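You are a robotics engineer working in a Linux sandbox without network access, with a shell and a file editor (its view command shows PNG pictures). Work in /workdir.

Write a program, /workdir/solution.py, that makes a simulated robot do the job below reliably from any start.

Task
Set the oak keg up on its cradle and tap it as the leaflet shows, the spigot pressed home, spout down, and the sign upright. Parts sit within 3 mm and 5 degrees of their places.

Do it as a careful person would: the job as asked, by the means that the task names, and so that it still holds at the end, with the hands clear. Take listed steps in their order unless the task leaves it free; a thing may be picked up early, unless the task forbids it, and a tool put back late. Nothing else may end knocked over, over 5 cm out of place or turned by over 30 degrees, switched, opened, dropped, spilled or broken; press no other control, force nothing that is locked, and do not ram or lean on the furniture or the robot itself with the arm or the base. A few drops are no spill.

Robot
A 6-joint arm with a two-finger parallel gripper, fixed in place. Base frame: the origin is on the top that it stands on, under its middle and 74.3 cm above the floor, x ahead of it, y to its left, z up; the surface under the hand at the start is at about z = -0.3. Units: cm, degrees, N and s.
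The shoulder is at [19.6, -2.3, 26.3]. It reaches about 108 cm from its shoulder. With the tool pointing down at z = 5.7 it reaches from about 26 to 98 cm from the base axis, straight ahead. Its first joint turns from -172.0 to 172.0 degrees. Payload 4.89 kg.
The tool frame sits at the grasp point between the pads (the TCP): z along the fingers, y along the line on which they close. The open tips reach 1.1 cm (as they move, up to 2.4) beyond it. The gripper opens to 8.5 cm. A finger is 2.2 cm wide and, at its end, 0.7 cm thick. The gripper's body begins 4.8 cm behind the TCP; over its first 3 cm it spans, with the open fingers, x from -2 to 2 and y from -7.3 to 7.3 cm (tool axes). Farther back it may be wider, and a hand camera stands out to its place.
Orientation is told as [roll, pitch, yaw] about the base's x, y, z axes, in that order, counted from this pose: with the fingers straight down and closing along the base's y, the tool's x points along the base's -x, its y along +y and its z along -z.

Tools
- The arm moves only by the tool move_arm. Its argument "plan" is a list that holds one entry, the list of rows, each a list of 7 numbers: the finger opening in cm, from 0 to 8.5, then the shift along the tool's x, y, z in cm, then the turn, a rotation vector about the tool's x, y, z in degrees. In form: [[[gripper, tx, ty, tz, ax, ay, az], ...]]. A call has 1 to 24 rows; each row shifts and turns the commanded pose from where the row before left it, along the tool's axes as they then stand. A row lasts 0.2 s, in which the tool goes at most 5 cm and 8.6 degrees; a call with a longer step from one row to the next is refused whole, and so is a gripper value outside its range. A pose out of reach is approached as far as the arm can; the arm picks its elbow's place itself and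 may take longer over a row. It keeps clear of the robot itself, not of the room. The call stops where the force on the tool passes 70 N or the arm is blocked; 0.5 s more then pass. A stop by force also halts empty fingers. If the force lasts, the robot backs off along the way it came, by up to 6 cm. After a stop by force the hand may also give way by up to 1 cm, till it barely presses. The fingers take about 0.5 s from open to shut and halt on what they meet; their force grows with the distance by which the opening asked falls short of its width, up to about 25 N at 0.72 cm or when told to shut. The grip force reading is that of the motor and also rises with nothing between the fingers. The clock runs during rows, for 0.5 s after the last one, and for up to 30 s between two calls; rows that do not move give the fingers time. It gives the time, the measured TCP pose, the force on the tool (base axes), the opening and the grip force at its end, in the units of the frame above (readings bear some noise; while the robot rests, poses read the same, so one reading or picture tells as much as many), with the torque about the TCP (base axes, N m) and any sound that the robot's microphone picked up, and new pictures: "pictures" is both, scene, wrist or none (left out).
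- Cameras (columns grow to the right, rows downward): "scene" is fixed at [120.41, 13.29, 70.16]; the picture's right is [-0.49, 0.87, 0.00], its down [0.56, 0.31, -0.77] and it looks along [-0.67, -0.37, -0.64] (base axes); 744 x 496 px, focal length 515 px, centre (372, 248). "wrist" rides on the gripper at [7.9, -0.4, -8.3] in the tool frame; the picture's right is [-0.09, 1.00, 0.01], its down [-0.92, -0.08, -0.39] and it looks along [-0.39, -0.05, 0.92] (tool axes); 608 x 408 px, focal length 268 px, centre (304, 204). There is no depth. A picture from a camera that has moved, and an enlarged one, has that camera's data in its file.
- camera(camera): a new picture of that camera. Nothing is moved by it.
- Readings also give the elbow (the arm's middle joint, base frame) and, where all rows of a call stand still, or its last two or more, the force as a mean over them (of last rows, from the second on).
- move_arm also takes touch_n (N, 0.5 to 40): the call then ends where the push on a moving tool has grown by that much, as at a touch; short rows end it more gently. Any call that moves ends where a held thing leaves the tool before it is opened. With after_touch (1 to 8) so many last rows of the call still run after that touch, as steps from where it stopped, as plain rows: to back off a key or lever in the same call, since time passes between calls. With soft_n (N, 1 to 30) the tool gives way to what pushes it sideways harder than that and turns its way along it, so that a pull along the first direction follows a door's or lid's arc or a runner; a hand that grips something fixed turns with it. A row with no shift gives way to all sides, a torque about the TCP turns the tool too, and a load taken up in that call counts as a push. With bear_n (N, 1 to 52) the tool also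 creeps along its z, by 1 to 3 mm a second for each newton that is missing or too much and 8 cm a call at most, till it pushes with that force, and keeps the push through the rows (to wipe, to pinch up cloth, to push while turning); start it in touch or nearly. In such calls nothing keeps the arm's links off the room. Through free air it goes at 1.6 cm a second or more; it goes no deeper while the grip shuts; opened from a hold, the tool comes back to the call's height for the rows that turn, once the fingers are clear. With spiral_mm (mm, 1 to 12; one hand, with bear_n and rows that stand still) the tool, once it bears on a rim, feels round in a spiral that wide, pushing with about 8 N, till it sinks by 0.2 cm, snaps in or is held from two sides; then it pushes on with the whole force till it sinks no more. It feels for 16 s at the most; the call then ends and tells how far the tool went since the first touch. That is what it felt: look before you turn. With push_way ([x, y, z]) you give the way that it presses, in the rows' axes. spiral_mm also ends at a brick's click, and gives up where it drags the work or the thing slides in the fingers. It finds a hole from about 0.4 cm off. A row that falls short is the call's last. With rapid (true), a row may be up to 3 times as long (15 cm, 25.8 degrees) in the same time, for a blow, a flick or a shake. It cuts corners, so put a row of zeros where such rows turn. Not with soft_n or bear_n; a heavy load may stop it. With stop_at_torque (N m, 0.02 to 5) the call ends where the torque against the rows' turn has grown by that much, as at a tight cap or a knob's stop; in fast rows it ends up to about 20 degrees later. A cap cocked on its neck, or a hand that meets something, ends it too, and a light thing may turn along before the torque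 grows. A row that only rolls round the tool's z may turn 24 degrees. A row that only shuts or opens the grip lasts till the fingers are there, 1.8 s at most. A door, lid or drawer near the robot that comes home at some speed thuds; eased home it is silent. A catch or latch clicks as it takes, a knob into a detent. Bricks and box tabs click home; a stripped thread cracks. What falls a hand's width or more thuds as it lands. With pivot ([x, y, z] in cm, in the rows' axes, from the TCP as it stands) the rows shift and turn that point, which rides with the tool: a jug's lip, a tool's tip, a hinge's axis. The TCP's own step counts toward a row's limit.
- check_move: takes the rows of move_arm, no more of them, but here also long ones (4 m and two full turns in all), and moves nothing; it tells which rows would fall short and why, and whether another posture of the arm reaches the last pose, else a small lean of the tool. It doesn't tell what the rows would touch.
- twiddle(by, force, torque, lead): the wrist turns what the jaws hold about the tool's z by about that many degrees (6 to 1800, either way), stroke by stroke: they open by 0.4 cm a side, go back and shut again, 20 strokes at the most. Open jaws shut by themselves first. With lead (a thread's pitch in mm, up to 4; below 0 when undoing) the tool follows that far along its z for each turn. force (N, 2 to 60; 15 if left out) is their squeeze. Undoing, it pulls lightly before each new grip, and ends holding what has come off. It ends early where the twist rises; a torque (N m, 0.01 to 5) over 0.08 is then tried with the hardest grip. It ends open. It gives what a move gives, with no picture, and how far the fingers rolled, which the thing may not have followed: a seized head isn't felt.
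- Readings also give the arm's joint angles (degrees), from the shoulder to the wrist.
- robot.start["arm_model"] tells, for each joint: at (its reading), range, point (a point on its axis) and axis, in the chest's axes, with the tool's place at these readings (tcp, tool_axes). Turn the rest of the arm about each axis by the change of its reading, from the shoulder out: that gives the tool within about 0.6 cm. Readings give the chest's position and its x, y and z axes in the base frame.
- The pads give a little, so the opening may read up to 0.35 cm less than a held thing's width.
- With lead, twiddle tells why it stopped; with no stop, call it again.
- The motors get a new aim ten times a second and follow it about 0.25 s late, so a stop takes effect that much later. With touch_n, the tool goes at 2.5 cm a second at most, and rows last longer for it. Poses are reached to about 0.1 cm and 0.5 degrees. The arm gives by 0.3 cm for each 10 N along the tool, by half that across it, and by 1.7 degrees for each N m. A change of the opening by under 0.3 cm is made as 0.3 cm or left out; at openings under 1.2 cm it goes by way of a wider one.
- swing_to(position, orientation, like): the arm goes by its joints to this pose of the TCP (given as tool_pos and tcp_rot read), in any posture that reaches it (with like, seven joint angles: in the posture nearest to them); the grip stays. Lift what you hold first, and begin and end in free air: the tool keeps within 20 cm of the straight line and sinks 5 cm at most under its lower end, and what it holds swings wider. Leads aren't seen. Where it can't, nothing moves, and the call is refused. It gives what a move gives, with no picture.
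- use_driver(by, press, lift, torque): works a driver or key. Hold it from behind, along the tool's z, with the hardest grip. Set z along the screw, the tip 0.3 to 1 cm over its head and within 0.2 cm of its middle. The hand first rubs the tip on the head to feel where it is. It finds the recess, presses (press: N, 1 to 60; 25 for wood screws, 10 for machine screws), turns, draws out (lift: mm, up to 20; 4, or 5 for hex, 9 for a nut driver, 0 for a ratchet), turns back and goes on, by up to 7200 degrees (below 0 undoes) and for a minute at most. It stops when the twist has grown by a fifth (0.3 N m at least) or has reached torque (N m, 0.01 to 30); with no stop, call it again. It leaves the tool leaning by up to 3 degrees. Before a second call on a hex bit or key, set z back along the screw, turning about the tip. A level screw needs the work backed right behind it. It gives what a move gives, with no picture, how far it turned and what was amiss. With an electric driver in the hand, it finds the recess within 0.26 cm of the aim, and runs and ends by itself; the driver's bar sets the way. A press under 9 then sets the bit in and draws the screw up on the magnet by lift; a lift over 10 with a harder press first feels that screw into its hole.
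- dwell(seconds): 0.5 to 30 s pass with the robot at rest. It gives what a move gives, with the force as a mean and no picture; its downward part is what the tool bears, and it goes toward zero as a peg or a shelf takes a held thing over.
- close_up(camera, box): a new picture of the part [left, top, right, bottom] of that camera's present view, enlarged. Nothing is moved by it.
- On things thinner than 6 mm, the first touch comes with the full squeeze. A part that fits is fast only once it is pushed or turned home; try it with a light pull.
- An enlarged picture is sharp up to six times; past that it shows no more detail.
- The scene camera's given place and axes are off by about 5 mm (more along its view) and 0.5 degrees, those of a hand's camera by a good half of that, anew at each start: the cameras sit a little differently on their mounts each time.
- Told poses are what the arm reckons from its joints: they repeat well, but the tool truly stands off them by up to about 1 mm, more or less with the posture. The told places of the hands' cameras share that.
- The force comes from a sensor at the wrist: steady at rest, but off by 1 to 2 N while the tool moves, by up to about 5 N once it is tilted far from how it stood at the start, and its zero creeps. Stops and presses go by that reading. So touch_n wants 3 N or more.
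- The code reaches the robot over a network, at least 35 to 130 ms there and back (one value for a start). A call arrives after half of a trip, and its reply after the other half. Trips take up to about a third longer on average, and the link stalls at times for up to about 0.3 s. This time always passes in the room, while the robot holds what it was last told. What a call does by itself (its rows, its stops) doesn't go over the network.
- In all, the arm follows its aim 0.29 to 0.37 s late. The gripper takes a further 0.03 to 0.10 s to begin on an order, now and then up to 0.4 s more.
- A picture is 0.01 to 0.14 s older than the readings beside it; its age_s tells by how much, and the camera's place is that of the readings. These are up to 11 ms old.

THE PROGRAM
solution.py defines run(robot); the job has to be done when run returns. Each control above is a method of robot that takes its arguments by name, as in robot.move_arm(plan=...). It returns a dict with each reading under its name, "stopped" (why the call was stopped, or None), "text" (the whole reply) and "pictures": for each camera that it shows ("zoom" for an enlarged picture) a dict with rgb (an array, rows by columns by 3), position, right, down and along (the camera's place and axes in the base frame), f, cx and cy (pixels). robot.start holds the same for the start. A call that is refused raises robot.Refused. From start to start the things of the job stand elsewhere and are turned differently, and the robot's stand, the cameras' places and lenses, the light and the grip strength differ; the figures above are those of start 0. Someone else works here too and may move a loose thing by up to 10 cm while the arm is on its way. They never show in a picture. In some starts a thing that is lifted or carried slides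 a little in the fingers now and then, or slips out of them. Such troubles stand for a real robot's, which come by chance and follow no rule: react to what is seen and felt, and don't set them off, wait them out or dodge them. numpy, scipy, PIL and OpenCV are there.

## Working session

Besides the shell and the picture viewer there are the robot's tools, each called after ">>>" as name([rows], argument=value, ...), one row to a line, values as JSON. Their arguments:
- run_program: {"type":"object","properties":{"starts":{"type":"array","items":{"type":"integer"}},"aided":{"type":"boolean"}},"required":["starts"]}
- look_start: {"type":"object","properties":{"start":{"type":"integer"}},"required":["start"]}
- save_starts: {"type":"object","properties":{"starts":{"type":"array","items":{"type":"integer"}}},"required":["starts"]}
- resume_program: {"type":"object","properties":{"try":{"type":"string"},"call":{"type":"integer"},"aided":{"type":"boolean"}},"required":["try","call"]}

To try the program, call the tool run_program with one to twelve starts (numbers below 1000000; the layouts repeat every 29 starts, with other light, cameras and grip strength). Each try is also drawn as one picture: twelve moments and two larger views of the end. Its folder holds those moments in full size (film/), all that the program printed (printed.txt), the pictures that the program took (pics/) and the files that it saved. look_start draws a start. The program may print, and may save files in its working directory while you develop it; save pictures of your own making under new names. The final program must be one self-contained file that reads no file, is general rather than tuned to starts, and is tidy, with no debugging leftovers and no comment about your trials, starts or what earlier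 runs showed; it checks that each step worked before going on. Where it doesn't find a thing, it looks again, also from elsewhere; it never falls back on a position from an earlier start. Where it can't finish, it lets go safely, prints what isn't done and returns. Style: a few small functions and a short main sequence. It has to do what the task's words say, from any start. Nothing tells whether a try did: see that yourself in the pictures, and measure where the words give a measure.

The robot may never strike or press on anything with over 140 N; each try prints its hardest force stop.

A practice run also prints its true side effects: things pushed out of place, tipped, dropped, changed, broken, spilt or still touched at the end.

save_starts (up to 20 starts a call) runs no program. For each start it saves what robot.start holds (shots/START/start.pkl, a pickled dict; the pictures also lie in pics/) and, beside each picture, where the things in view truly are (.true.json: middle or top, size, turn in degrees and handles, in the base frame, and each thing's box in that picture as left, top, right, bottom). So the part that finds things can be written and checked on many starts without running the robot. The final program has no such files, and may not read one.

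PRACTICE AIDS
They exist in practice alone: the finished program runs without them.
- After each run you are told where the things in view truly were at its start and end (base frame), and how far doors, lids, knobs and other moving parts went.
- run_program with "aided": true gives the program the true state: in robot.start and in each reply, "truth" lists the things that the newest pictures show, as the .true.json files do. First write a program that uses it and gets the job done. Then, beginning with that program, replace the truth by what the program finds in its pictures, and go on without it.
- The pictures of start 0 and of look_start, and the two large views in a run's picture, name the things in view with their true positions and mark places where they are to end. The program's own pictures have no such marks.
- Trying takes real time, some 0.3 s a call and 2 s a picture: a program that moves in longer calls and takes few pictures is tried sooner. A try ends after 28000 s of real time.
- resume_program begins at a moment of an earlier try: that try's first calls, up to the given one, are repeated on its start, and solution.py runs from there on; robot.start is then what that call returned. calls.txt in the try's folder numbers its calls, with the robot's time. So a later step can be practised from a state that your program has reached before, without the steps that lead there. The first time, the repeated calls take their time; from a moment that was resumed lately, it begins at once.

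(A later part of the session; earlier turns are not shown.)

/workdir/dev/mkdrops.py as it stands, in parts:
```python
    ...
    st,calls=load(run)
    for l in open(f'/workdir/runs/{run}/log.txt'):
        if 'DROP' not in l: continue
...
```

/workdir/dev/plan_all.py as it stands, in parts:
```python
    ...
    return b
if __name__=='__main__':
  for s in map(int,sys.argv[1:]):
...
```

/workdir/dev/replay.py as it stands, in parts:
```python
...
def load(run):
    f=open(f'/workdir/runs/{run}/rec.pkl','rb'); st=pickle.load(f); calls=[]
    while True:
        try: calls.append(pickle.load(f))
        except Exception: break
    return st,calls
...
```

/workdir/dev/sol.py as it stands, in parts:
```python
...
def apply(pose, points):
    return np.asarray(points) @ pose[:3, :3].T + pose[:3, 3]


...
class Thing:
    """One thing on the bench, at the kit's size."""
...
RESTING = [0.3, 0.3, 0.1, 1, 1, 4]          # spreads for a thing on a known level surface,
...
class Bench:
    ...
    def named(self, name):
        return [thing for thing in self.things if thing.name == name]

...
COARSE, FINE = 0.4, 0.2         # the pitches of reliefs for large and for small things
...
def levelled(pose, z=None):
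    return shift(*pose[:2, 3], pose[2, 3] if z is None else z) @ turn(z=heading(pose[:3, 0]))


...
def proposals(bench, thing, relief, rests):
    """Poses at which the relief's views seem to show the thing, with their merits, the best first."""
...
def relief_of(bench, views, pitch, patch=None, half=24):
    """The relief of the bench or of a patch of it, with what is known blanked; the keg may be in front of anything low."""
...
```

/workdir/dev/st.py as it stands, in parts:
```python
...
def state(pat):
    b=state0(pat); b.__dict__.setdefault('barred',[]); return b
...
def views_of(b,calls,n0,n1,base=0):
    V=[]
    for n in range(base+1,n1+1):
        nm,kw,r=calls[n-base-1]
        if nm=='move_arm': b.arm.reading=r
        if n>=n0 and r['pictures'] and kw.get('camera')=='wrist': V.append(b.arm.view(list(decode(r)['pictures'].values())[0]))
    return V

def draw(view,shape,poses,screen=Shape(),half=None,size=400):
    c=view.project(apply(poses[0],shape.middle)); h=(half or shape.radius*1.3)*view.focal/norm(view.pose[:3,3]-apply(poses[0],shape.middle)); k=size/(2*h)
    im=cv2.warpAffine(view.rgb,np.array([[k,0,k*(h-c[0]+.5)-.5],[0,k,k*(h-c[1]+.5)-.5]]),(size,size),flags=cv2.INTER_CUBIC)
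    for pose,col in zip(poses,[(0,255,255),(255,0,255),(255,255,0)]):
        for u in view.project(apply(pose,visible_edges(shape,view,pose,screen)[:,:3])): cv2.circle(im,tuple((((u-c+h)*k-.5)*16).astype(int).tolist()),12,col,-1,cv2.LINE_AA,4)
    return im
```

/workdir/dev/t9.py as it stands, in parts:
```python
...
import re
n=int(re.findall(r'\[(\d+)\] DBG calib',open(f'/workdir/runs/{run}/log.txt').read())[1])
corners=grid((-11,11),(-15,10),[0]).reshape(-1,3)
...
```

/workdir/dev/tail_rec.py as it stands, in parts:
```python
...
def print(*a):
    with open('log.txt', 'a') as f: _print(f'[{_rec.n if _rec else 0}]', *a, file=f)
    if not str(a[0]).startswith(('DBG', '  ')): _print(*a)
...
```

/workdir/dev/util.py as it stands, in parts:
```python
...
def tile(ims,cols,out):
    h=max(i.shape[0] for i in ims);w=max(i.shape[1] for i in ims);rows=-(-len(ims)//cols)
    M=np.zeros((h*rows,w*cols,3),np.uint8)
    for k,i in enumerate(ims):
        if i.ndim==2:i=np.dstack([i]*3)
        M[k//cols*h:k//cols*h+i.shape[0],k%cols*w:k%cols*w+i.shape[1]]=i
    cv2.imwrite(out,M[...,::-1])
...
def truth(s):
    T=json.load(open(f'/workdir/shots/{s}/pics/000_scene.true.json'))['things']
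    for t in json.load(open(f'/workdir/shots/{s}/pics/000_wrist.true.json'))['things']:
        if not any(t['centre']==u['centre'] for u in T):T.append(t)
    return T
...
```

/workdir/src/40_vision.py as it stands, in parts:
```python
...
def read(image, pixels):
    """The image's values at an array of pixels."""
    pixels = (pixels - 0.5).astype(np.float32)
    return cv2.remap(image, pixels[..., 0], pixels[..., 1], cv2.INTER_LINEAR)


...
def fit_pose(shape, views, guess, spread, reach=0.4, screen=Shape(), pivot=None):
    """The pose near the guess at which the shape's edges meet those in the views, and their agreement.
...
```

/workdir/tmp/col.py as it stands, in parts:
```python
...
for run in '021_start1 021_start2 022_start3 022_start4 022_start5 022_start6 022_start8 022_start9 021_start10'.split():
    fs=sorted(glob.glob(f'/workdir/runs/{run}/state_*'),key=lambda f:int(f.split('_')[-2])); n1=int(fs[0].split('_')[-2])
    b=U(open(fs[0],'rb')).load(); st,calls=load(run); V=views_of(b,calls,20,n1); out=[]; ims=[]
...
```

```bash
cd /workdir && cat L S dev/replay.py dev/util.py; W=170 ./L 035_start4 | head -70
```

```text
#!/bin/bash
# L [run-glob]: show a log (default newest)
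d=$(ls -dt /workdir/runs/${1:-}* | head -1); sed 's/DBG //; s/  */ /g; s/\[ /[/g; s/ \]/]/g' $d/log.txt | cut -c1-${W:-140}
#!/bin/bash
# S runprefix: short summary of each log
for d in $(ls -d /workdir/runs/${1}*); do echo "## $(basename $d)"; python3 - $d <<'P'
import sys,re
out=[]; fs=[]; hs=[]
for l in open(sys.argv[1]+'/log.txt'):
    l=re.sub(r'  +',' ',l.rstrip()).replace('[ ','[').replace(' ]',']'); m=re.match(r'\[(\d+)\] (.*)',l)
    if not m: out.append(l[:150]); continue
    n,t=m.groups()
    if t.startswith('DBG found'): w=re.match(r'DBG found (\w+) \[(\S+).*?\] (\S+)',t); fs.append(w[1][:3]+t.split()[4][1:])
    elif t.startswith('DBG tumbled'): fs.append('t'+t.split()[3][1:])
    elif t.startswith('DBG opening'): fs.append('o'+t.split()[2][1:4])
    elif t.startswith('DBG hold'): hs.append(float(t.split()[-2]))
    elif t.startswith('DBG ===='): w=t.split(); out.append(f'{n}:{w[2]}' + (t[t.index('['):] if '[' in t and float(w[3][1:])<2 else ''))
    elif t.startswith('DBG final'):
        v=list(map(float,t[t.index('[')+1:t.index(']')].split()))
        if v[0]>0.15 or v[2]>2.5 or 'False' in t: out.append(t[4:])
    elif 'JAM' in t: out.append('J')
    elif t.startswith('DBG spiral'): out.append('spiral')
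    elif t.startswith('DBG pull'): out.append('pull'+t[8:14])
    elif 'SOUND' in t: out.append('<'+t.split(': ')[1]+'>')
    elif 'STOP' in t:
        if 'sank' not in t: out.append(f'\n  {n} '+t[:70])
    elif not t.startswith('DBG'): out.append(f'\n  {n} '+t[:150])
print(' '.join(fs),'| hold min',min(hs,default=0)); print(' '.join(out))
P
done
import pickle, cv2, sys, numpy as np
sys.path.insert(0,'/workdir/dev')
def load(run):
    f=open(f'/workdir/runs/{run}/rec.pkl','rb'); st=pickle.load(f); calls=[]
    while True:
        try: calls.append(pickle.load(f))
        except Exception: break
    return st,calls
def decode(q):
    r=dict(q); r['pictures']={k:dict(p,rgb=cv2.imdecode(p['rgb'],1)) for k,p in q['pictures'].items()}; return r
class End(Exception): pass
class Fake:
    class Refused(Exception): pass
    def __init__(s,run): s.start,s.calls=load(run); s.n=0
    def __getattr__(s,name):
        def call(**kw):
            if s.n>=len(s.calls): raise End()
            nm,k,q=s.calls[s.n]; s.n+=1
            if nm!=name: raise End(f'call {s.n}: {name} instead of {nm}')
            return decode(q)
        return call
import numpy as np, cv2, pickle, json
from scipy.spatial.transform import Rotation as Rot
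np.set_printoptions(precision=3,suppress=True,linewidth=200)
def pose(R=np.eye(3),p=(0,0,0)):
    T=np.eye(4);T[:3,:3]=R;T[:3,3]=p;return T
def rv(v): return Rot.from_rotvec(v,degrees=True).as_matrix()
def campose(p): return pose(np.array([p['right'],p['down'],p['along']]).T,p['position'])
def proj(p,P,C=None):
    C=campose(p) if C is None else C
    q=(np.asarray(P,float)-C[:3,3])@C[:3,:3]
    return q[...,:2]/q[...,2:]*p['f']+[p['cx'],p['cy']]
def ortho(p,F,xr,yr,res,C=None,grid=10):
    xs=np.arange(xr[0],xr[1],res);ys=np.arange(yr[1],yr[0],-res)
    X,Y=np.meshgrid(xs,ys);P=F[:3,3]+X[...,None]*F[:3,0]+Y[...,None]*F[:3,1]
    u=(proj(p,P,C)-.5).astype(np.float32)
    im=cv2.remap(p['rgb'],u[...,0],u[...,1],cv2.INTER_LINEAR)
    if grid:
        o=im.copy()
        for x in np.arange(np.ceil(xr[0]/grid)*grid,xr[1],grid):
            c=int(round((x-xr[0])/res));cv2.line(o,(c,0),(c,9999),(255,255,0),1);cv2.putText(im,'%g'%x,(c+1,10),0,.35,(255,255,255));cv2.putText(o,'%g'%x,(c+1,10),0,.35,(255,255,255))
        for y in np.arange(np.ceil(yr[0]/grid)*grid,yr[1],grid):
            c=int(round((yr[1]-y)/res));cv2.line(o,(0,c),(9999,c),(255,255,0),1);cv2.putText(im,'%g'%y,(1,c-1),0,.35,(255,255,255));cv2.putText(o,'%g'%y,(1,c-1),0,.35,(255,255,255))
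        im=cv2.addWeighted(im,.75,o,.25,0)
    return im
def tile(ims,cols,out):
    h=max(i.shape[0] for i in ims);w=max(i.shape[1] for i in ims);rows=-(-len(ims)//cols)
    M=np.zeros((h*rows,w*cols,3),np.uint8)
    for k,i in enumerate(ims):
        if i.ndim==2:i=np.dstack([i]*3)
        M[k//cols*h:k//cols*h+i.shape[0],k%cols*w:k%cols*w+i.shape[1]]=i
    cv2.imwrite(out,M[...,::-1])
def start(s): return pickle.load(open(f'/workdir/shots/{s}/start.pkl','rb'))
def truth(s):
    T=json.load(open(f'/workdir/shots/{s}/pics/000_scene.true.json'))['things']
    for t in json.load(open(f'/workdir/shots/{s}/pics/000_wrist.true.json'))['things']:
        if not any(t['centre']==u['centre'] for u in T):T.append(t)
    return T
def tri(obs):
    A=np.zeros((3,3));b=np.zeros(3)
    for p,u in obs:
        C=campose(p);d=C[:3,:3]@[(u[0]-p['cx'])/p['f'],(u[1]-p['cy'])/p['f'],1];d/=np.linalg.norm(d)
        M=np.eye(3)-np.outer(d,d);A+=M;b+=M@C[:3,3]
    return np.linalg.solve(A,b)
[26] calib 6 [0.397 0.064 -0.103 -0.051 -0.02 -0.023 -0.174 -0.13 0.082 0.131 0.121] 1.0400013166253497 0.9450516466932819
[67] leaflet [-0.364 -0.187 -0.126 -0.116 -0.105 -0.104 -0.101 -0.081] 0.94 [65.4 -47.2 11.6]
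[73] neck 0.83 0.65
[73] found keg [1] 0.83 [78.11 -16.69 6.86] 1.5
[77] opening 0.1695644469014083
[88] calib 8 [0.025 0.002 -0.018 -0.159 -0. 0.017 -0.222 -0.109 0.045 0.046 0.259] 2.5858616491346575 0.9446185865458732
[94] found rack [1] 0.88 [32.82 -34.53 0.73] 0.9
[100] found stand [1] 0.57 [16.25 -34.77 0.36] 2.5
[106] found rail [1] 0.88 [32.77 -46.05 1.22] 0.2
[112] found rail [1] 0.88 [40.31 2.54 1.23] 0.3
[118] found saddle [1] 0.95 [31.66 -13.62 1.86] 0.2
[124] found saddle [1] 0.91 [27.42 -29.18 1.91] 0.4
[130] found spigot [1] 0.94 [38.28 -36.05 2.28] 3.2
[137] found dish [1] 0.94 [90.81 -27.77 0.41] 0.5
[140] opening 0.803921568627451
[148] found bung [1] 0.94 [103.71 -20.12 0.61] 0.1
[155] found peg [1] 0.94 [39.86 -21.79 0.99] 0.4
[161] found sign [2] 0.79 [16.31 -34.57 1.76] 1.5
[167] found handle [2] 0.03 [17.01 -35.18 1.3] 1.2
[167] tumbled handle 0.84 [16.99 -34.62 2.21] 6.8
[168] scene [0.14 -1.15 0.65 -0.09 -0.18 0.32] 0.9683818430692446 [-0.99 -0.35 0.95 -0.06 0.03 0.37]
[249] ==== rail [35.76 46.09 79.85]
[255] before rail [0.03 0.04 0. -0.69 -0.27 -0.03] 0.92 lean 0 cost 15 0
[257] grip 1.33 1.32 [-0.67 0.16 0.27] None
[260] hold [-0.01 -0.02 -0.09 0.16 0.35 -0.19] 0.68 0.88 0.87
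[263] SOUND heard: thud
[264] the rail has slipped out
[270] seen rail [0.16 -0.06 0. 0.02 -0.03 0.02] 0.9
[270] ==== rail [35.7 46.04 79.88]
[275] before rail [0. 0.04 0.02 -0.61 -0.11 -0.05] 0.86 lean 10 cost 19 0
[277] grip 1.33 1.32 [-0.23 0.89 1.25] None
[280] hold [-0.02 -0.03 -0.07 -0.43 0.19 0.2] 0.74 0.84 0.76
[286] hold [0.02 -0.02 0.03 -0.17 0.08 -0.23] 0.76 0.82 0.84
[286] base [0.01 -0.04 0. 0.08 -0.05 0.] 0.88
[287] over [0.01 -0.05 1.43 -0.21 -0.11 0.11] [-0.1 0.4 -1.]
[289] hold [-0.02 0. 0.02 0.01 -0.09 0.02] 0.84 0.82 0.84
[289] base [0.01 -0.05 0. 0.06 -0.04 -0.01] 0.86
[290] over [-0.01 -0.04 1.02 -0.11 -0.21 0.13] [-0.2 0. -0.8]
[291] down [-0.02 -0.03 -0.04 -0.21 -0.01 0.25] [-0.2 0.3 -0.2]
[297] register [-0.04 -0.05 0. 0. 0. 0.04] 0.86
[301] register [-0.03 -0.03 0.02 0. 0. -0.01] 0.86
[301] seen rail [0.01 0.09 -0.04 0.12 0.09 -0.09] 0.85
[301] inspected rail [-0.05 0.05 -0.08 -0.13 0.01 0.15]
[301] ==== rail [25.42 26.28 13.44]
[306] before rail [0. -0.16 0.03 -1.3 -0.15 -0.06] 0.9 lean 0 cost 15 12
[308] grip 1.33 1.32 [-0.16 0.17 0.38] None
[311] hold [-0. -0.01 -0.05 -0.15 0.23 -0.1] 0.8 0.85 0.79
[317] hold [-0.53 -0.05 -0.09 -0.88 13.94 0.02] 0.35 0.83 0.8
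[317] base [-0.01 -0.02 0.01 0.08 0.02 -0.] 0.58
[318] over [-0.56 -0.08 2.82 -0.74 13.87 0.15] [-0.6 -0.1 -0.6]
[320] hold [-0.14 -0.01 0.06 0.04 3.49 -0.03] 0.58 0.83 0.81
[320] base [0.01 -0.02 0.03 0.08 0.03 -0.04] 0.57
[321] over [-0.21 -0.01 1.78 -0.19 6.55 0.09] [-0.7 -0.5 0.6]
[322] down [-0.19 0.01 1.77 -0.19 6.55 0.09] [-0.3 -0.2 0.6]
[323] down [-0.18 0.02 1.77 -0.18 6.55 -0.01] [-0.4 0. 0.8]
[327] hold [-0.01 0.04 -0.11 0.33 0.74 0.07] 0.82 0.79 0.74
[327] base [-0.03 -0.01 0.03 0.1 0. -0.02] 0.59
[328] over [-0.05 0.02 1.71 0.09 1.71 0.11] [-0.9 -0.6 0.8]
[330] hold [-0.01 -0.01 -0. -0.02 0.42 0.04] 0.72 0.79 0.73
[330] base [0. -0.01 0.05 0.1 0.13 -0.05] 0.57
[331] over [-0.03 0.04 1.7 0.03 1.54 0.11] [-0.5 -0.7 1.2]
[332] down [-0.03 0.04 1.7 0.03 1.54 0.11] [-0.4 -0.7 0.8]
[333] down [-0.03 0.04 1.7 0.03 1.54 0.11] [-0.6 -1. 0.9]
[337] hold [-0.05 0. -0.01 0.15 0.16 0.] 0.73 0.81 0.81
[337] base [-0.01 -0.02 0.04 0.09 0.05 -0.02] 0.61
[338] over [0.08 -0.03 1.73 0.45 -0.41 0.16] [-0.6 -0.3 0.2]
[340] hold [0.03 -0.03 -0.02 -0.18 0.31 -0.01] 0.74 0.83 0.79
[340] base [0.02 0. 0.03 0.09 0.07 -0.01] 0.6
[341] over [0.06 0.02 1.71 -0.03 -0.5 0.14] [-1.2 -0.5 0.1]
[342] down [0.1 0.04 1.7 0.06 -0.5 0.18] [-1. -0.3 0.7]
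```

```bash
cd /workdir && ls runs | tr '\n' ' '; df -h . | tail -1; ls runs/035_start4; cat shots/4/*scene*.true.json 2>/dev/null | head -c 1500; ls shots/4 shots/4/pics
```

```text
002_start0 003_start1 004_start7 005_start12 006_start12 007_start12 008_start0 008_start5 009_start1 009_start10 009_start2 009_start3 009_start4 009_start6 009_start7 009_start8 009_start9 010_start7 011_start7 012_start7 013_start7 014_start7 015_start7 016_start7 017_start8 019_start0 019_start8 020_start0 020_start10 020_start8 021_start1 021_start10 021_start2 021_start8 022_start3 022_start4 022_start5 022_start6 022_start8 022_start9 023_start4 024_start6 025_start4 026_start6 027_start6 028_start6 029_start11 029_start12 029_start13 029_start14 029_start15 029_start16 029_start17 030_start10 030_start14 030_start18 030_start19 030_start3 030_start7 031_start18 034_start11 034_start12 034_start13 034_start15 034_start16 034_start17 035_start11 035_start12 035_start15 035_start17 035_start4 035_start5 035_start6 /dev/vda        252G  9.7G   72G  12% /
calls.txt
film
film.png
log.txt
pics
printed.txt
rec.pkl
solution.py
state_249_rail.pkl
state_270_rail.pkl
state_301_rail.pkl
state_367_rail.pkl
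state_432_rail.pkl
state_496_rail.pkl
state_535_rail.pkl
state_568_rail.pkl
state_633_rail.pkl
state_697_rail.pkl
state_761_rail.pkl
state_828_rail.pkl
state_892_rail.pkl
state_956_rail.pkl
shots/4:
pics
start.pkl

shots/4/pics:
000_scene.json
000_scene.png
000_scene.true.json
000_wrist.json
000_wrist.png
000_wrist.true.json
```

```bash
cd /workdir && cat dev/pics.py; cat P; cat > tmp/q1.py <<'E'
from st import *
from util import tile, truth
for t in truth(4): print(t['name'][:30], t['centre'], t.get('size'), t.get('turn'))
b=state('035_start4/state_249_rail.pkl')
s,calls=load('035_start4')
ims=[]
for nm,n0,n1 in (('stand',95,100),('sign',156,161),('handle',162,167)):
    t=b.named(nm)[0]
    for v in views_of(b,calls,n0,n1):
        ims.append(draw(v,t.shape,[t.pose],half=6,size=500))
tile(ims,3,'/workdir/tmp/a.png')
E
./P tmp/q1.py
```

```text
# pics.py run base n1 n2 ... : tile the pictures of these calls
import sys,glob; from replay import *; import util
run=sorted(glob.glob(f'/workdir/runs/{sys.argv[1]}*'))[-1].split('/')[-1]; st,calls=load(run); base=int(sys.argv[2]); ims=[]
for n in sys.argv[3:]:
    n=int(n)
    while not calls[n-base-1][2]['pictures']: n-=1
    im=list(decode(calls[n-base-1][2])['pictures'].values())[0]['rgb'].copy(); cv2.putText(im,str(n),(5,20),0,.7,(255,255,0),2); ims.append(cv2.resize(im,(486,326),interpolation=cv2.INTER_AREA))
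util.tile(ims,3,'/workdir/tmp/a.png')
#!/bin/bash
OMP_NUM_THREADS=1 PYTHONPATH=$PYTHONPATH:/workdir/dev exec timeout ${T:-560} python3 "$@"
cradle rail [40.2, 2.6, 1.3] [16.0, 1.3, 3.8] None
cradle saddle [27.4, -29.1, 2.0] [12.5, 1.3, 5.2] None
cradle rail [32.7, -45.9, 1.3] [16.0, 1.3, 3.8] None
cradle saddle [31.6, -13.5, 2.0] [12.5, 1.3, 5.2] None
small oak keg [78.0, -16.6, 7.0] [11.2, 13.7, 15.6] None
spigot handle [48.5, -17.0, 2.1] [3.2, 1.5, 3.9] None
wooden bung [103.6, -20.1, 0.7] [2.8, 2.8, 2.5] None
vent peg [39.8, -21.7, 1.0] [1.3, 1.3, 3.2] None
copper drip dish [90.7, -27.7, 0.6] [4.5, 4.5, 2.3] None
chalk sign [16.2, -34.5, 2.4] [5.7, 0.6, 5.2] None
wooden spigot [38.2, -35.9, 2.4] [2.3, 3.8, 6.7] None
keg leaflet [65.2, -47.2, 11.7] [39.0, 17.9, 24.6] NoneTraceback (most recent call last):
  File "/workdir/tmp/q1.py", line 10, in <module>
    ims.append(draw(v,t.shape,[t.pose],half=6,size=500))
               ~~~~^^^^^^^^^^^^^^^^^^^^^^^^^^^^^^^^^^^^
  File "/workdir/dev/st.py", line 30, in draw
    c=view.project(apply(poses[0],shape.middle)); h=(half or shape.radius*1.3)*view.focal/norm(view.pose[:3,3]-apply(poses[0],shape.middle)); k=size/(2*h)
                   ~~~~~^^^^^^^^^^^^^^^^^^^^^^^
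  File "/workdir/dev/sol.py", line 57, in apply
    return np.asarray(points) @ pose[:3, :3].T + pose[:3, 3]
                                ~~~~^^^^^^^^
TypeError: 'NoneType' object is not subscriptable
```

```bash
cd /workdir && cat > tmp/q1.py <<'E'
from st import *
from util import tile, truth
b=state('035_start4/state_249_rail.pkl')
s,calls=load('035_start4')
ims=[]
for nm,n0,n1 in (('sign',95,100),('sign',156,161),('handle',162,167)):
    t=b.named(nm)[0]
    print(t.middle, t.known)
    for v in views_of(b,calls,n0,n1):
        ims.append(draw(v,t.shape,[t.pose],half=6,size=500))
tile(ims,3,'/workdir/tmp/a.png')
E
./P tmp/q1.py
```

```text
[ 16.308 -34.57    1.758] True
[ 16.308 -34.57    1.758] True
[ 16.988 -34.616   2.209] True
```

View /workdir/tmp/a.png

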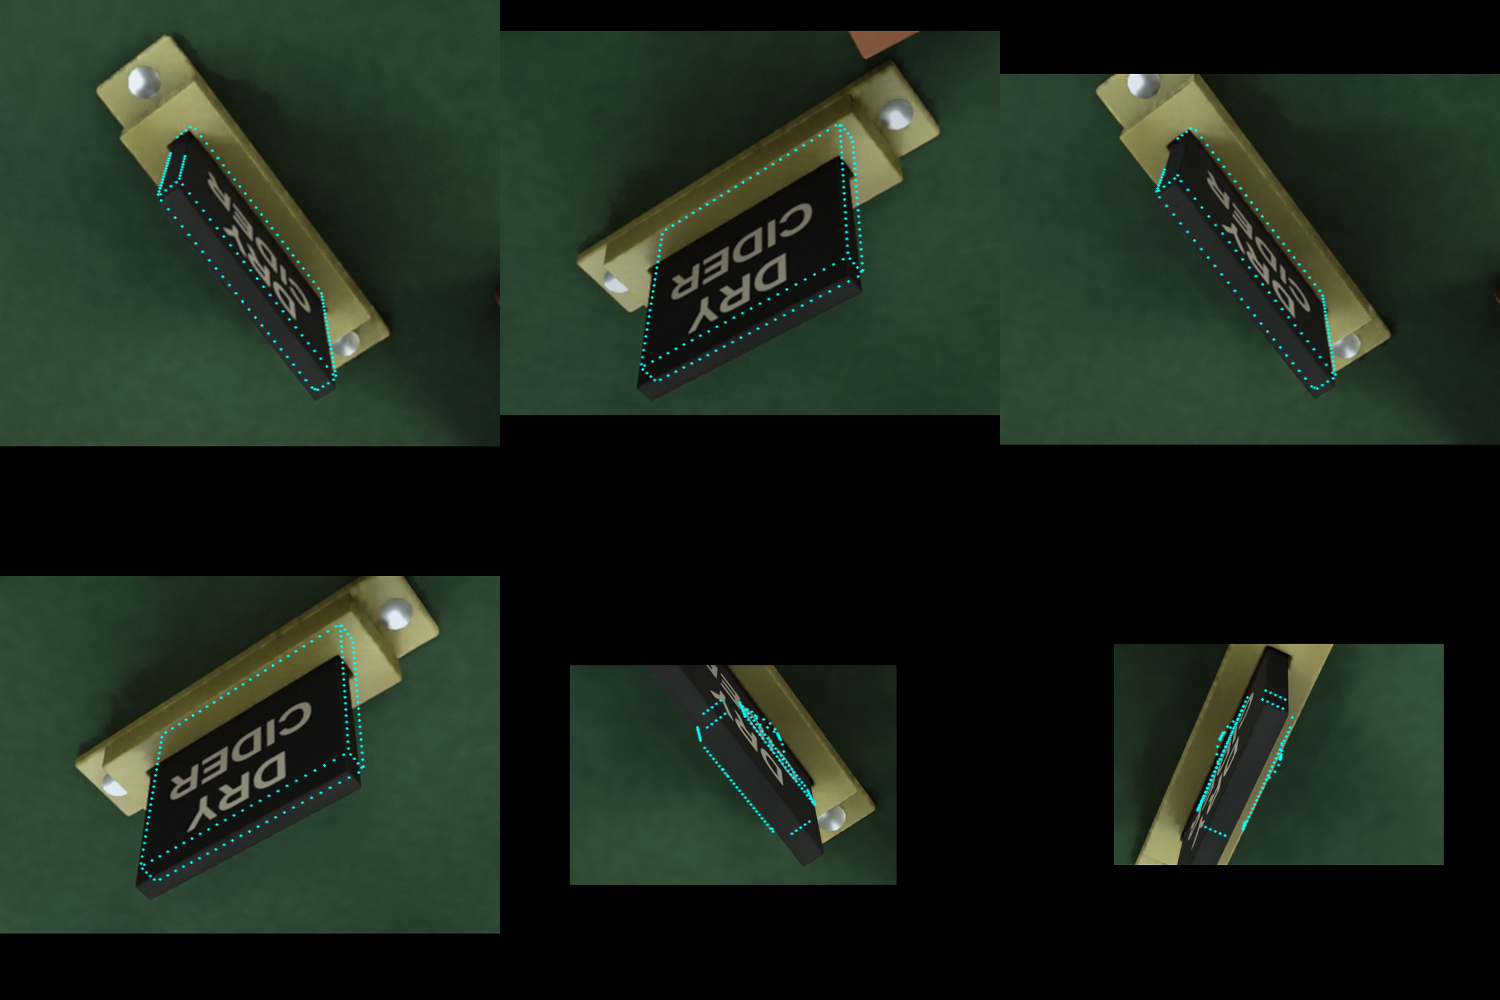

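```bash
cd /workdir && sed -n 60,234p src/10_geometry.py
```

```text
def heading(vector):
    return np.degrees(np.arctan2(vector[1], vector[0]))


def angle(u, v):
    return np.degrees(np.arccos(np.clip(np.dot(u, v) / norm(u) / norm(v), -1, 1)))


def tilt(pose):
    return angle(pose[:3, 2], [0, 0, 1])


def grid(*axes):
    return np.stack(np.meshgrid(*axes, indexing='ij'), -1)


# ---------------------------------------------------------------- shapes

SIDES = np.float32(Rotation.random(400, random_state=0).apply([0, 0, 1]))


class Shape:
    """Convex solids, with points on their edges and rings on their round sides.

    An edge point is [place, direction]; a ring is [centre, axis, radius, slope].
    """

    def __init__(self, solids=(), edges=(), rings=(), faces=None):
        self.solids = list(solids)
        self.faces = faces or [np.unique(ConvexHull(solid).equations.round(4), axis=0) for solid in solids]
        self.edges = np.reshape(edges, (-1, 6))
        self.rings = np.reshape(rings, (-1, 8))

    def __add__(self, other):
        return Shape(self.solids + other.solids, np.r_[self.edges, other.edges], np.r_[self.rings, other.rings],
                     self.faces + other.faces)

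    def moved(self, pose=np.eye(4), scale=1.0):
        edges, rings = self.edges.copy(), self.rings.copy()
        for rows in edges, rings:
            rows[:, :3] = apply(pose, rows[:, :3]) * scale
            rows[:, 3:6] = rows[:, 3:6] @ pose[:3, :3].T
        rings[:, 6] *= scale
        return Shape([apply(pose, solid) * scale for solid in self.solids], edges, rings,
                     [faces @ inv(pose) * [1, 1, 1, scale] for faces in self.faces])

    @cached_property
    def corners(self):
        return np.concatenate(self.solids or [self.edges[:, :3]])

    @cached_property
    def middle(self):
        return (self.corners.min(0) + self.corners.max(0)) / 2

    @cached_property
    def radius(self):
        return norm(self.corners - self.middle, axis=1).max()

    @cached_property
    def bounds(self):
        return np.array([[solid.min(0), solid.max(0)] for solid in self.solids]).reshape(-1, 2, 3)

    @cached_property
    def skin(self):
        """Points all over the surface, closer together on small solids."""
        points = []
        for solid in self.solids:
            pitch = 0.15 + 0.08 * np.median(np.ptp(solid, axis=0)) + 0.02 * np.ptp(solid, axis=0).max()
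            steps = np.linspace(0, 1, int(norm(np.ptp(solid, axis=0)) / pitch) + 2)
            shares = np.array([(a, b, 1 - a - b) for a in steps for b in steps if a + b < 1.001])
            dense = (shares @ solid[ConvexHull(solid).simplices]).reshape(-1, 3)
            points += [solid, dense[np.unique((dense / pitch).round(), axis=0, return_index=True)[1]]]
        return np.concatenate(points)

    @cached_property
    def outlines(self):
        """48 edge points, counted from its middle, as seen from far off on each of the SIDES."""
        found = [self.outline(self.middle + 1000 * side) - np.r_[self.middle, 0, 0, 0] for side in SIDES]
        return np.float32([edges[np.linspace(0, len(edges) - 1, 48).astype(int)] for edges in found])

    def gap(self, points, most):
        """The distance of the nearest of the points from the solids, where it is under the given most."""
        points, least = np.ascontiguousarray(points.T), most
        low, high = self.bounds[:, 0] - most, self.bounds[:, 1] + most
        for i in np.flatnonzero(((low < points.max(1)) & (high > points.min(1))).all(1)):
            close = points[:, ((points > low[i, :, None]) & (points < high[i, :, None])).all(0)]
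            if close.size:
                least = min(least, (self.faces[i][:, :3] @ close + self.faces[i][:, 3:]).max(0).min())
        return least

    def hides(self, eye, points, margin=-0.03):
        """Which of the points cannot be seen from the eye."""
        hidden = np.zeros(len(points), bool)
        for faces in self.faces:
            at_eye = faces[:, :3] @ eye + faces[:, 3] - margin
            if at_eye.max() < 0:
                continue
            rate = (points - eye) @ faces[:, :3].T + 1e-12
            crossing = -at_eye / rate
            hidden |= np.where(rate < 0, crossing, 0).max(1) < np.where(rate > 0, crossing, 1).min(1)
        return hidden

    def outline(self, eye):
        """The edge points, sides of round things included, that the eye can see."""
        centre, axis, radius, slope = np.split(self.rings, [3, 6, 7], axis=1)
        height = ((eye - centre) * axis).sum(1, keepdims=True)
        toward = eye - centre - height * axis
        reach = norm(toward, axis=1, keepdims=True) + 1e-9
        cos = (radius + slope * height) / reach
        found = [self.edges]
        for side in 1, -1:
            out = (cos * toward + side * np.sqrt(np.abs(1 - cos ** 2)) * np.cross(axis, toward)) / reach
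            found.append(np.c_[centre + radius * out, axis + slope * out][np.abs(cos[:, 0]) < 0.9])
        found = np.concatenate(found)
        sight = found[:, :3] - eye
        found = found[norm(np.cross(sight, found[:, 3:]), axis=1) > 0.25 * norm(sight, axis=1)]
        return found[~self.hides(eye, found[:, :3])]


def lines(corners, closed=True, pitch=0.25):
    corners = np.array(corners, float)
    edges = []
    for a, b in zip(corners, np.roll(corners, -1, 0) if closed else corners[1:]):
        count = round(norm(b - a) / pitch)
        edges += [np.r_[a + (b - a) * (i + 0.5) / count, (b - a) / norm(b - a)] for i in range(count)]
    return Shape(edges=edges)


def rectangle(x, y, z, half_x, half_y, pitch=0.25):
    return lines([(x + i * half_x, y + j * half_y, z) for i, j in ((-1, -1), (1, -1), (1, 1), (-1, 1))], pitch=pitch)


def circle(radius, z):
    a = np.linspace(0, 2 * np.pi, int(16 + 12 * radius), endpoint=False)
    return Shape(edges=np.c_[radius * np.cos(a), radius * np.sin(a), z + 0 * a, -np.sin(a), np.cos(a), 0 * a])


def block(x, y, z):
    """A solid without edges, from its extents."""
    return Shape([grid(x, y, z).reshape(-1, 3).astype(float)])


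def lathe(*profile, rims=()):
    """A convex solid turned about z, from (radius, z) pairs; rims are the numbers of its sharp ones."""
    a = np.linspace(0, 2 * np.pi, 24, endpoint=False)
    solid = np.concatenate([np.c_[r * np.cos(a), r * np.sin(a), z + 0 * a] for r, z in profile])
    rings = []
    for (r0, z0), (r1, z1) in zip(profile, profile[1:]):
        count = int((z1 - z0) / (0.1 + 0.04 * r0))
        rings += [[0, 0, z0 + t * (z1 - z0), 0, 0, 1, r0 + t * (r1 - r0), (r1 - r0) / (z1 - z0)]
                  for t in (np.arange(count) + 0.5) / max(count, 1)]
    return sum((circle(*profile[i]) for i in rims), Shape([solid], rings=rings))


def rounded_block(x, y, z, radius):
    corners = block(*[(low + radius, high - radius) for low, high in (x, y, z)]).corners
    rods = sum((lathe((radius, 0), (radius, norm(b - a))).moved(shift(*a) @ turn(*np.cross([0, 0, 90], b > a)))
                for a, b in itertools.combinations(corners, 2) if (a != b).sum() == 1), Shape())
    return Shape([rods.corners], rings=rods.rings)


def plank(half, *columns):
    """A plank that is mirrored in x, from the columns (x0, x1, bottom, top at x0, top at x1) of its right half."""
    columns = [(-b, -a, low, hb, ha) for a, b, low, ha, hb in columns[::-1] if a > 0] + list(columns)
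    path = [p for a, b, _, ha, hb in columns for p in ((a, ha), (b, hb))]
    path += [p for a, b, low, _, _ in columns[::-1] for p in ((b, low), (a, low))]
    path = np.array([p for p, _ in itertools.groupby(path)], float)
    bends = np.array([angle(p - a, b - p) for a, p, b in zip(np.roll(path, 1, 0), path, np.roll(path, -1, 0))])
    solids = [np.array([(x, y, z) for x, z in ((a, low), (b, low), (a, ha), (b, hb)) for y in (-half, half)])
              for a, b, low, ha, hb in columns]
    sides = [lines([(x, y, z) for x, z in path[bends > 1]]) for y in (-half, half)]
    across = [lines([(x, -half, z), (x, half, z)], False, 0.15) for x, z in path[bends > 30]]
    return sum(sides + across, Shape(solids))
```

```bash
cd /workdir && for r in 022 029 030 034 035; do for d in runs/${r}_*; do echo -n "$(basename $d): "; ./S $(basename $d) | sed -n 2p | cut -c1-190; done; done
```

```text
022_start3: keg.01 rac.08 sta.09 rai.38 rai.17 sad.32 sad.32 sad.32 sad.08 spi.26 spi.26 dis.04 bun.04 peg.05 sig.1 han.22 dis.6 dis.6 spi.02 spi.03 spi.03 han.07 han.07 han.07 han.07 han.07 han.12 han.
022_start4: keg. rac.09 sta.14 rai.34 rai.09 sad.35 sad.1 spi.07 dis.03 bun.05 peg.07 sig.22 sig.22 sig.22 han.24 han.24 han.24 han.24 han.06 han.06 han.06 han.06 han.06 han.07 han.07 han.07 rai.13 dis.
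022_start5: keg.01 rac.05 sta.03 rai.42 rai.06 sad.26 sad.02 spi.04 dis.02 bun.04 peg.02 sig.09 han.28 keg.12 keg.12 | hold min 0.21
022_start6: keg.01 rac.07 sta.02 rai.35 rai.04 sad.35 sad.05 spi.04 dis.03 bun.07 peg.02 sig.33 sig.33 han.08 han.08 han.08 han.08 han.08 han.07 han.07 han.07 han.07 han.08 han.08 han.08 han.08 han.08 h
022_start8: keg.01 rac.03 sta.04 rai.18 rai.03 sad.27 sad.03 spi.04 dis.02 bun.02 peg.03 sig.03 han.25 | hold min 0.68
022_start9: keg. rac.07 sta.04 rai.39 rai.09 sad.33 sad.02 spi.19 spi.19 dis.03 bun.02 peg.03 sig.04 han.19 bun.06 bun.06 bun.26 bun.26 | hold min 0.67
029_start11: keg.01 rac.08 sta.05 rai.42 rai.07 sad.35 sad.11 spi.18 spi.18 dis.03 bun.04 peg.06 sig.07 han.28 | hold min 0.71
029_start12: keg.01 rac.05 sta.09 rai.37 rai.07 sad.37 sad.03 spi.05 dis.04 bun.03 peg.04 sig.06 han.26 | hold min 0.76
029_start13: keg.01 rac.06 sta.18 rai.39 rai.08 sad.32 sad.04 spi.2 spi.2 dis.02 bun.05 peg.08 sig.11 han.26 | hold min 0.7
029_start14:  | hold min 0
029_start15: keg.01 rac.06 sta.04 rai.36 rai.06 sad.34 sad.02 spi.06 dis.02 bun.04 peg.15 sig.08 han.33 han.33 | hold min 0.78
029_start16: keg. rac.09 sta.11 rai.37 rai.2 sad.27 sad.27 sad.27 sad.04 spi.13 spi.13 dis.03 bun.05 peg.08 sig.16 sig.16 han.27 han.27 han.27 | hold min 0.74
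029_start17: keg.01 rac.04 sta.04 rai.37 rai.06 sad.29 sad.03 spi.04 dis.02 bun.07 peg.05 sig.1 sig.1 han.3 | hold min 0.73
030_start10: keg.85 o.0 rac.85 sta.85 rai.88 rai.91 sad.92 sad.94 spi.94 dis.93 o.60 bun.95 peg.92 sig.88 han.95 rai.86 dis.94 o.60 | hold min 0.8
030_start14: keg.85 o.0 rac.88 sta.85 rai.89 rai.9 sad.94 sad.94 spi.96 dis.95 o.80 bun.94 peg.92 sig.91 han.95 sad.16 t.84 spi.34 t.72 spi.15 t.8 sig.92 | hold min 0.67
030_start18: keg.85 o.36 rac.91 sta.82 rai.87 rai.86 sad.93 sad.92 spi.95 dis.96 o.80 bun.94 peg.6 t.61 sig.89 han.91 sad.84 | hold min 0.78
030_start19: keg.86 o.70 rac.93 sta.84 rai.88 rai.86 sad.93 sad.93 spi.95 dis.94 o.80 bun.82 peg.94 sig.9 han.93 keg t.7 keg.74 t.24 keg.71 t.7 o.16 | hold min 0.82
030_start3: keg.82 o.03 rac.89 sta.81 rai.89 rai.91 sad.92 sad.91 spi.94 dis.94 o.80 bun.93 peg.9 sig.91 han.91 sad.92 keg.65 t.34 o.13 | hold min 0.68
030_start7: keg.84 o.70 rac.88 sta.83 rai.94 rai.85 sad.89 sad.92 spi.94 dis.95 o.80 bun.94 peg.95 sig.89 han.95 | hold min 0.76
034_start11: keg.87 o.70 rac.85 sta.47 rai.94 rai.92 sad.93 sad.94 spi.95 dis.95 o.80 bun.95 peg.9 sig.8 han.95 keg.85 o.70 keg.88 o.0 keg.85 o.70 keg.89 o.70 | hold min 0.78
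034_start12: keg.84 o.30 rac.88 sta.86 rai.9 rai.88 sad.9 sad.94 spi.95 dis.91 o.80 bun.95 peg.94 sig.92 han.95 keg.83 o.70 keg.83 o.13 keg.91 o.70 keg.9 o.70 keg.88 o.70 | hold min 0.12
034_start13: keg.84 o.01 rac.88 sta.83 rai.91 rai.86 sad.94 sad.94 spi.94 dis.93 o.80 bun.94 peg.68 t.69 sig.88 han.92 keg.87 o.0 keg.86 o.01 keg.86 o.0 keg.84 o.0 keg.86 o.0 | hold min 0.76
034_start15: keg.86 o.32 rac.91 sta.76 rai.88 rai.88 sad.91 sad.9 spi.95 dis.95 o.80 bun.95 peg.9 sig.87 han.94 keg.88 o.31 keg.88 o.05 | hold min 0.16
034_start16: keg.82 o.22 rac.91 sta.82 rai.91 rai.92 sad.92 sad.92 spi.95 dis.91 o.58 bun.95 peg.93 sig.86 han.94 keg.86 o.70 keg.85 o.03 keg.85 o.01 | hold min 0.82
034_start17: keg.84 o.22 rac.89 sta.82 rai.86 rai.89 sad.88 sad.92 spi.96 dis.93 o.80 bun.94 peg.92 sig.68 t.88 han.95 dis.92 o.80 keg.85 o.03 | hold min 0.74
035_start11: keg.87 o.70 rac.85 sta.44 rai.94 rai.94 sad.93 sad.9 spi.96 dis.95 o.80 bun.95 peg.9 sig.75 t.63 han.96 dis.95 o.80 spi.95 peg.87 | hold min 0.71
035_start12: keg.84 o.27 rac.89 sta.86 rai.89 rai.87 sad.93 sad.88 spi.96 dis.9 o.80 bun.95 peg.94 sig.91 han.96 sad.91 bun.18 t.27 bun.17 t.27 bun.09 t.22 bun.8 | hold min 0.69
035_start15: keg.85 o.30 rac.9 sta.77 rai.87 rai.86 sad.92 sad.9 spi.95 dis.96 o.80 bun.95 peg.91 sig.86 han.94 dis.94 o.80 han.94 | hold min 0.72
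035_start17: keg.84 o.01 rac.9 sta.82 rai.86 rai.88 sad.92 sad.88 spi.96 dis.92 o.80 bun.93 peg.91 sig.69 t.88 han.95 rai.81 han.87 bun.93 | hold min 0.74
035_start4: keg.83 o.16 rac.88 sta.57 rai.88 rai.88 sad.95 sad.91 spi.94 dis.94 o.80 bun.94 peg.94 sig.79 han.03 t.84 rai.88 | hold min 0.75
035_start5: keg.85 o.0 rac.85 sta.88 rai.9 rai.92 sad.94 sad.87 spi.95 dis.94 o.79 bun.92 peg.91 sig.51 t.91 han.92 dis dis dis.39 t.38 dis.38 t.38 dis.0 | hold min 0.75
035_start6: keg.85 o.0 rac.91 sta.86 rai.88 rai.88 sad.91 sad.88 spi.93 dis.91 o.80 bun.93 peg.91 sig.92 han.39 t.88 rai.84 bun t.37 bun.29 t.71 bun.21 t.22 | hold min 0.63
```

```bash
cd /workdir && cat > dev/bench_survey.py <<'E'
# ranks of the true places among the proposals of the survey
from st import *
from util import truth
import re, time
NAMES={'rail':'rail','saddle':'saddle','spigot':'wooden spigot','dish':'dish','bung':'bung','peg':'peg','sign':'sign','handle':'handle'}
def survey_of(run):
    log=open(f'/workdir/runs/{run}/log.txt').read()
    num=lambda w:[int(x) for x in re.findall(r'\[(\d+)\] DBG '+w,log)]
    first=min(glob.glob(f'/workdir/runs/{run}/state_*'),key=lambda f:int(f.split('_')[-2]))
    b=state(first.split('runs/')[1]); s,calls=load(run)
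    for t in b.things:
        if t.name != 'leaflet': t.__dict__.update({k: v for k, v in Thing(t.name, b.scale).__dict__.items() if k not in t.__dict__ or k in ('shape', 'grips', 'rests')})
    a,d=num('calib')[:2]; fl=num('leaflet')[0]; c=max(n for n in num('found keg')+num('opening') if n<d)
    V=views_of(b,calls,a+1,fl)+views_of(b,calls,6,a)[-6:]+views_of(b,calls,c+1,d)[-2:]
    return b,V,calls,log
if __name__=='__main__':
  for run in sys.argv[1:]:
    b,V,calls,log=survey_of(run); T=truth(int(run.split('start')[1])); all_=b.things
    b.things=[t for t in all_ if t.name in('board','leaflet','keg','chock')]; rest=[t for t in all_ if t not in b.things]
    out=[]
    for t in rest:
        if t.name in('rack','dish'): relief=relief_of(b,V,FINE)
        new=Thing(t.name,b.scale); b.things.append(new)
        f=proposals(b,new,relief,new.rests[:1])
        cs=[u['centre'] for u in T if NAMES.get(t.name,'??') in u['name']] or ([t.middle] if t.known else [b.named('sign')[0].middle if 0 else [u['centre'] for u in T if 'sign' in u['name']][0]])
        ok=[any(norm((apply(p,new.shape.middle)-c)[:2])<1 for c in cs) for m,p in f]
        good=max([m for (m,p),o in zip(f,ok) if o],default=0); bad=max([m for (m,p),o in zip(f,ok) if not o],default=0)
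        out.append(f'{t.name[:3]}{good:.2f}/{bad:.2f}'.replace('0.','.')+'!'*int(good<1.5*bad))
        b.things[-1]=t
    print(run,*out,flush=True)
E
(./P dev/bench_survey.py 035_start4 035_start5 035_start6 035_start11 035_start12 035_start15 035_start17 > tmp/o1.txt 2>&1 &  ./P dev/bench_survey.py 034_start13 034_start16 030_start10 030_start14 030_start18 030_start19 030_start3 030_start7 > tmp/o2.txt 2>&1; wait); cat tmp/o1.txt tmp/o2.txt
```

```text
035_start4 rac.31/.10 sta.46/.13 rai.36/.09 rai.34/.08 sad.36/.06 sad.34/.06 spi.25/.07 dis.52/.03 bun.58/.04 peg.49/.11 sig.28/.22! han.19/.27!
035_start5 rac.34/.05 sta.30/.02 rai.46/.08 rai.42/.06 sad.37/.01 sad.25/.01 spi.26/.05 dis.61/.02 bun.57/.01 peg.54/.03 sig.09/.02 han.31/.15
035_start6 rac.42/.07 sta.52/.02 rai.38/.03 rai.37/.03 sad.39/.07 sad.37/.06 spi.24/.05 dis.35/.03 bun.53/.02 peg.45/.03 sig.38/.08 han.00/.11!
035_start11 rac.40/.09 sta.13/.04 rai.47/.10 rai.42/.07 sad.36/.11 sad.35/.11 spi.25/.03 dis.44/.03 bun.64/.04 peg.42/.06 sig.20/.07 han.45/.30!
035_start12 rac.36/.06 sta.36/.06 rai.44/.10 rai.40/.07 sad.38/.08 sad.37/.08 spi.29/.06 dis.45/.03 bun.53/.03 peg.51/.02 sig.28/.02 han.43/.21
035_start15 rac.30/.06 sta.28/.03 rai.51/.08 rai.37/.06 sad.35/.09 sad.34/.03 spi.30/.06 dis.56/.02 bun.41/.03 peg.41/.02 sig.27/.03 han.31/.27!
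035_start17 rac.25/.05 sta.23/.05 rai.37/.08 rai.34/.06 sad.32/.04 sad.29/.04 spi.18/.03 dis.39/.02 bun.41/.02 peg.37/.01 sig.13/.10! han.35/.19
034_start13 rac.37/.08 sta.32/.18 rai.42/.08 rai.40/.08 sad.35/.04 sad.31/.04 spi.26/.05 dis.51/.02 bun.52/.01 peg.33/.03 sig.18/.04 han.36/.06
034_start16 rac.28/.09 sta.34/.10 rai.40/.21 rai.37/.21 sad.45/.27 sad.23/.04 spi.21/.05 dis.47/.03 bun.57/.03 peg.38/.03 sig.19/.16! han.26/.08
030_start10 rac.32/.06 sta.27/.03 rai.36/.10 rai.35/.09 sad.32/.06 sad.31/.06 spi.17/.03 dis.44/.02 bun.41/.02 peg.30/.03 sig.15/.03 han.28/.06
030_start14 rac.30/.06 sta.39/.08 rai.40/.06 rai.39/.05 sad.35/.06 sad.34/.06 spi.27/.03 dis.48/.02 bun.47/.01 peg.46/.02 sig.20/.08 han.27/.11
030_start18 rac.44/.06 sta.44/.05 rai.48/.13 rai.39/.04 sad.42/.06 sad.37/.05 spi.27/.03 dis.53/.02 bun.47/.04 peg.35/.06 sig.23/.03 han.33/.10
030_start19 rac.31/.06 sta.29/.03 rai.39/.08 rai.38/.08 sad.34/.05 sad.34/.05 spi.23/.06 dis.47/.02 bun.48/.03 peg.42/.03 sig.25/.03 han.30/.06
030_start3 rac.35/.08 sta.27/.09 rai.41/.16 rai.38/.16 sad.52/.24 sad.30/.08 spi.26/.03 dis.59/.04 bun.51/.01 peg.50/.05 sig.22/.03 han.42/.13
030_start7 rac.33/.04 sta.30/.03 rai.39/.08 rai.33/.07 sad.34/.05 sad.30/.05 spi.27/.05 dis.47/.02 bun.44/.04 peg.42/.03 sig.21/.02 han.33/.04
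```

```bash
cd /workdir && cat > tmp/q2.py <<'E'
from bench_survey import *
from util import tile
ims=[]
for run in '035_start4 035_start11 035_start5 035_start17'.split():
    b,V,calls,log=survey_of(run); n=int(re.findall(r'\[(\d+)\] DBG found stand',log)[0])
    T=truth(int(run.split('start')[1])); print([u['centre'] for u in T if 'sign' in u['name']], b.level, b.scale)
    b.things=[t for t in b.things if t.name in('board','leaflet','keg','chock','rack')]
    new=Thing('stand',b.scale); b.things.append(new)
    f=proposals(b,new,relief_of(b,V,FINE),new.rests[:1]); g=f[0][1]
    vs=views_of(b,calls,n-5,n)
    p,a=fit_pose(new.shape,vs,g,RESTING,0.4); q,a2=fit_pose(new.shape,vs,levelled(g,b.level),[.3,.3,0,0,0,4],0.4)
    print(run,apply(g,new.shape.middle),apply(p,new.shape.middle),a,apply(q,new.shape.middle),a2)
    for v in vs: ims.append(draw(v,new.shape,[p,q],half=5.5,size=400))
tile(ims,4,'/workdir/tmp/a.png')
E
./P tmp/q2.py
```

```text
[[16.2, -34.5, 2.4]] -0.6319895996928194 0.9446185865458732
035_start4 [ 16.096 -34.669   1.343] [ 16.224 -34.613   1.244] 0.3325005528862063 [ 16.207 -34.545   0.029] 0.782241026653321
[[35.7, -89.1, 3.1]] 0.05025413901406006 0.9809681091335761
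035_start11 [ 35.79  -89.126   0.624] [ 35.692 -89.149   0.729] 0.7121754574913721 [ 35.688 -89.148   0.737] 0.7332791702912849
[[42.1, -37.9, 2.3]] -0.7724026477214123 0.9619256146705469
035_start5 [ 42.049 -37.982  -0.065] [ 42.045 -37.987  -0.065] 0.8917249958197637 [ 42.051 -37.985  -0.099] 0.8897741695208631
[[34.8, -90.7, 2.8]] -0.18875550918956807 0.9409584089726425
035_start17 [ 34.787 -90.669   0.549] [ 34.777 -90.678   0.565] 0.8206364584004938 [ 34.795 -90.697   0.47 ] 0.7596223864122783
```

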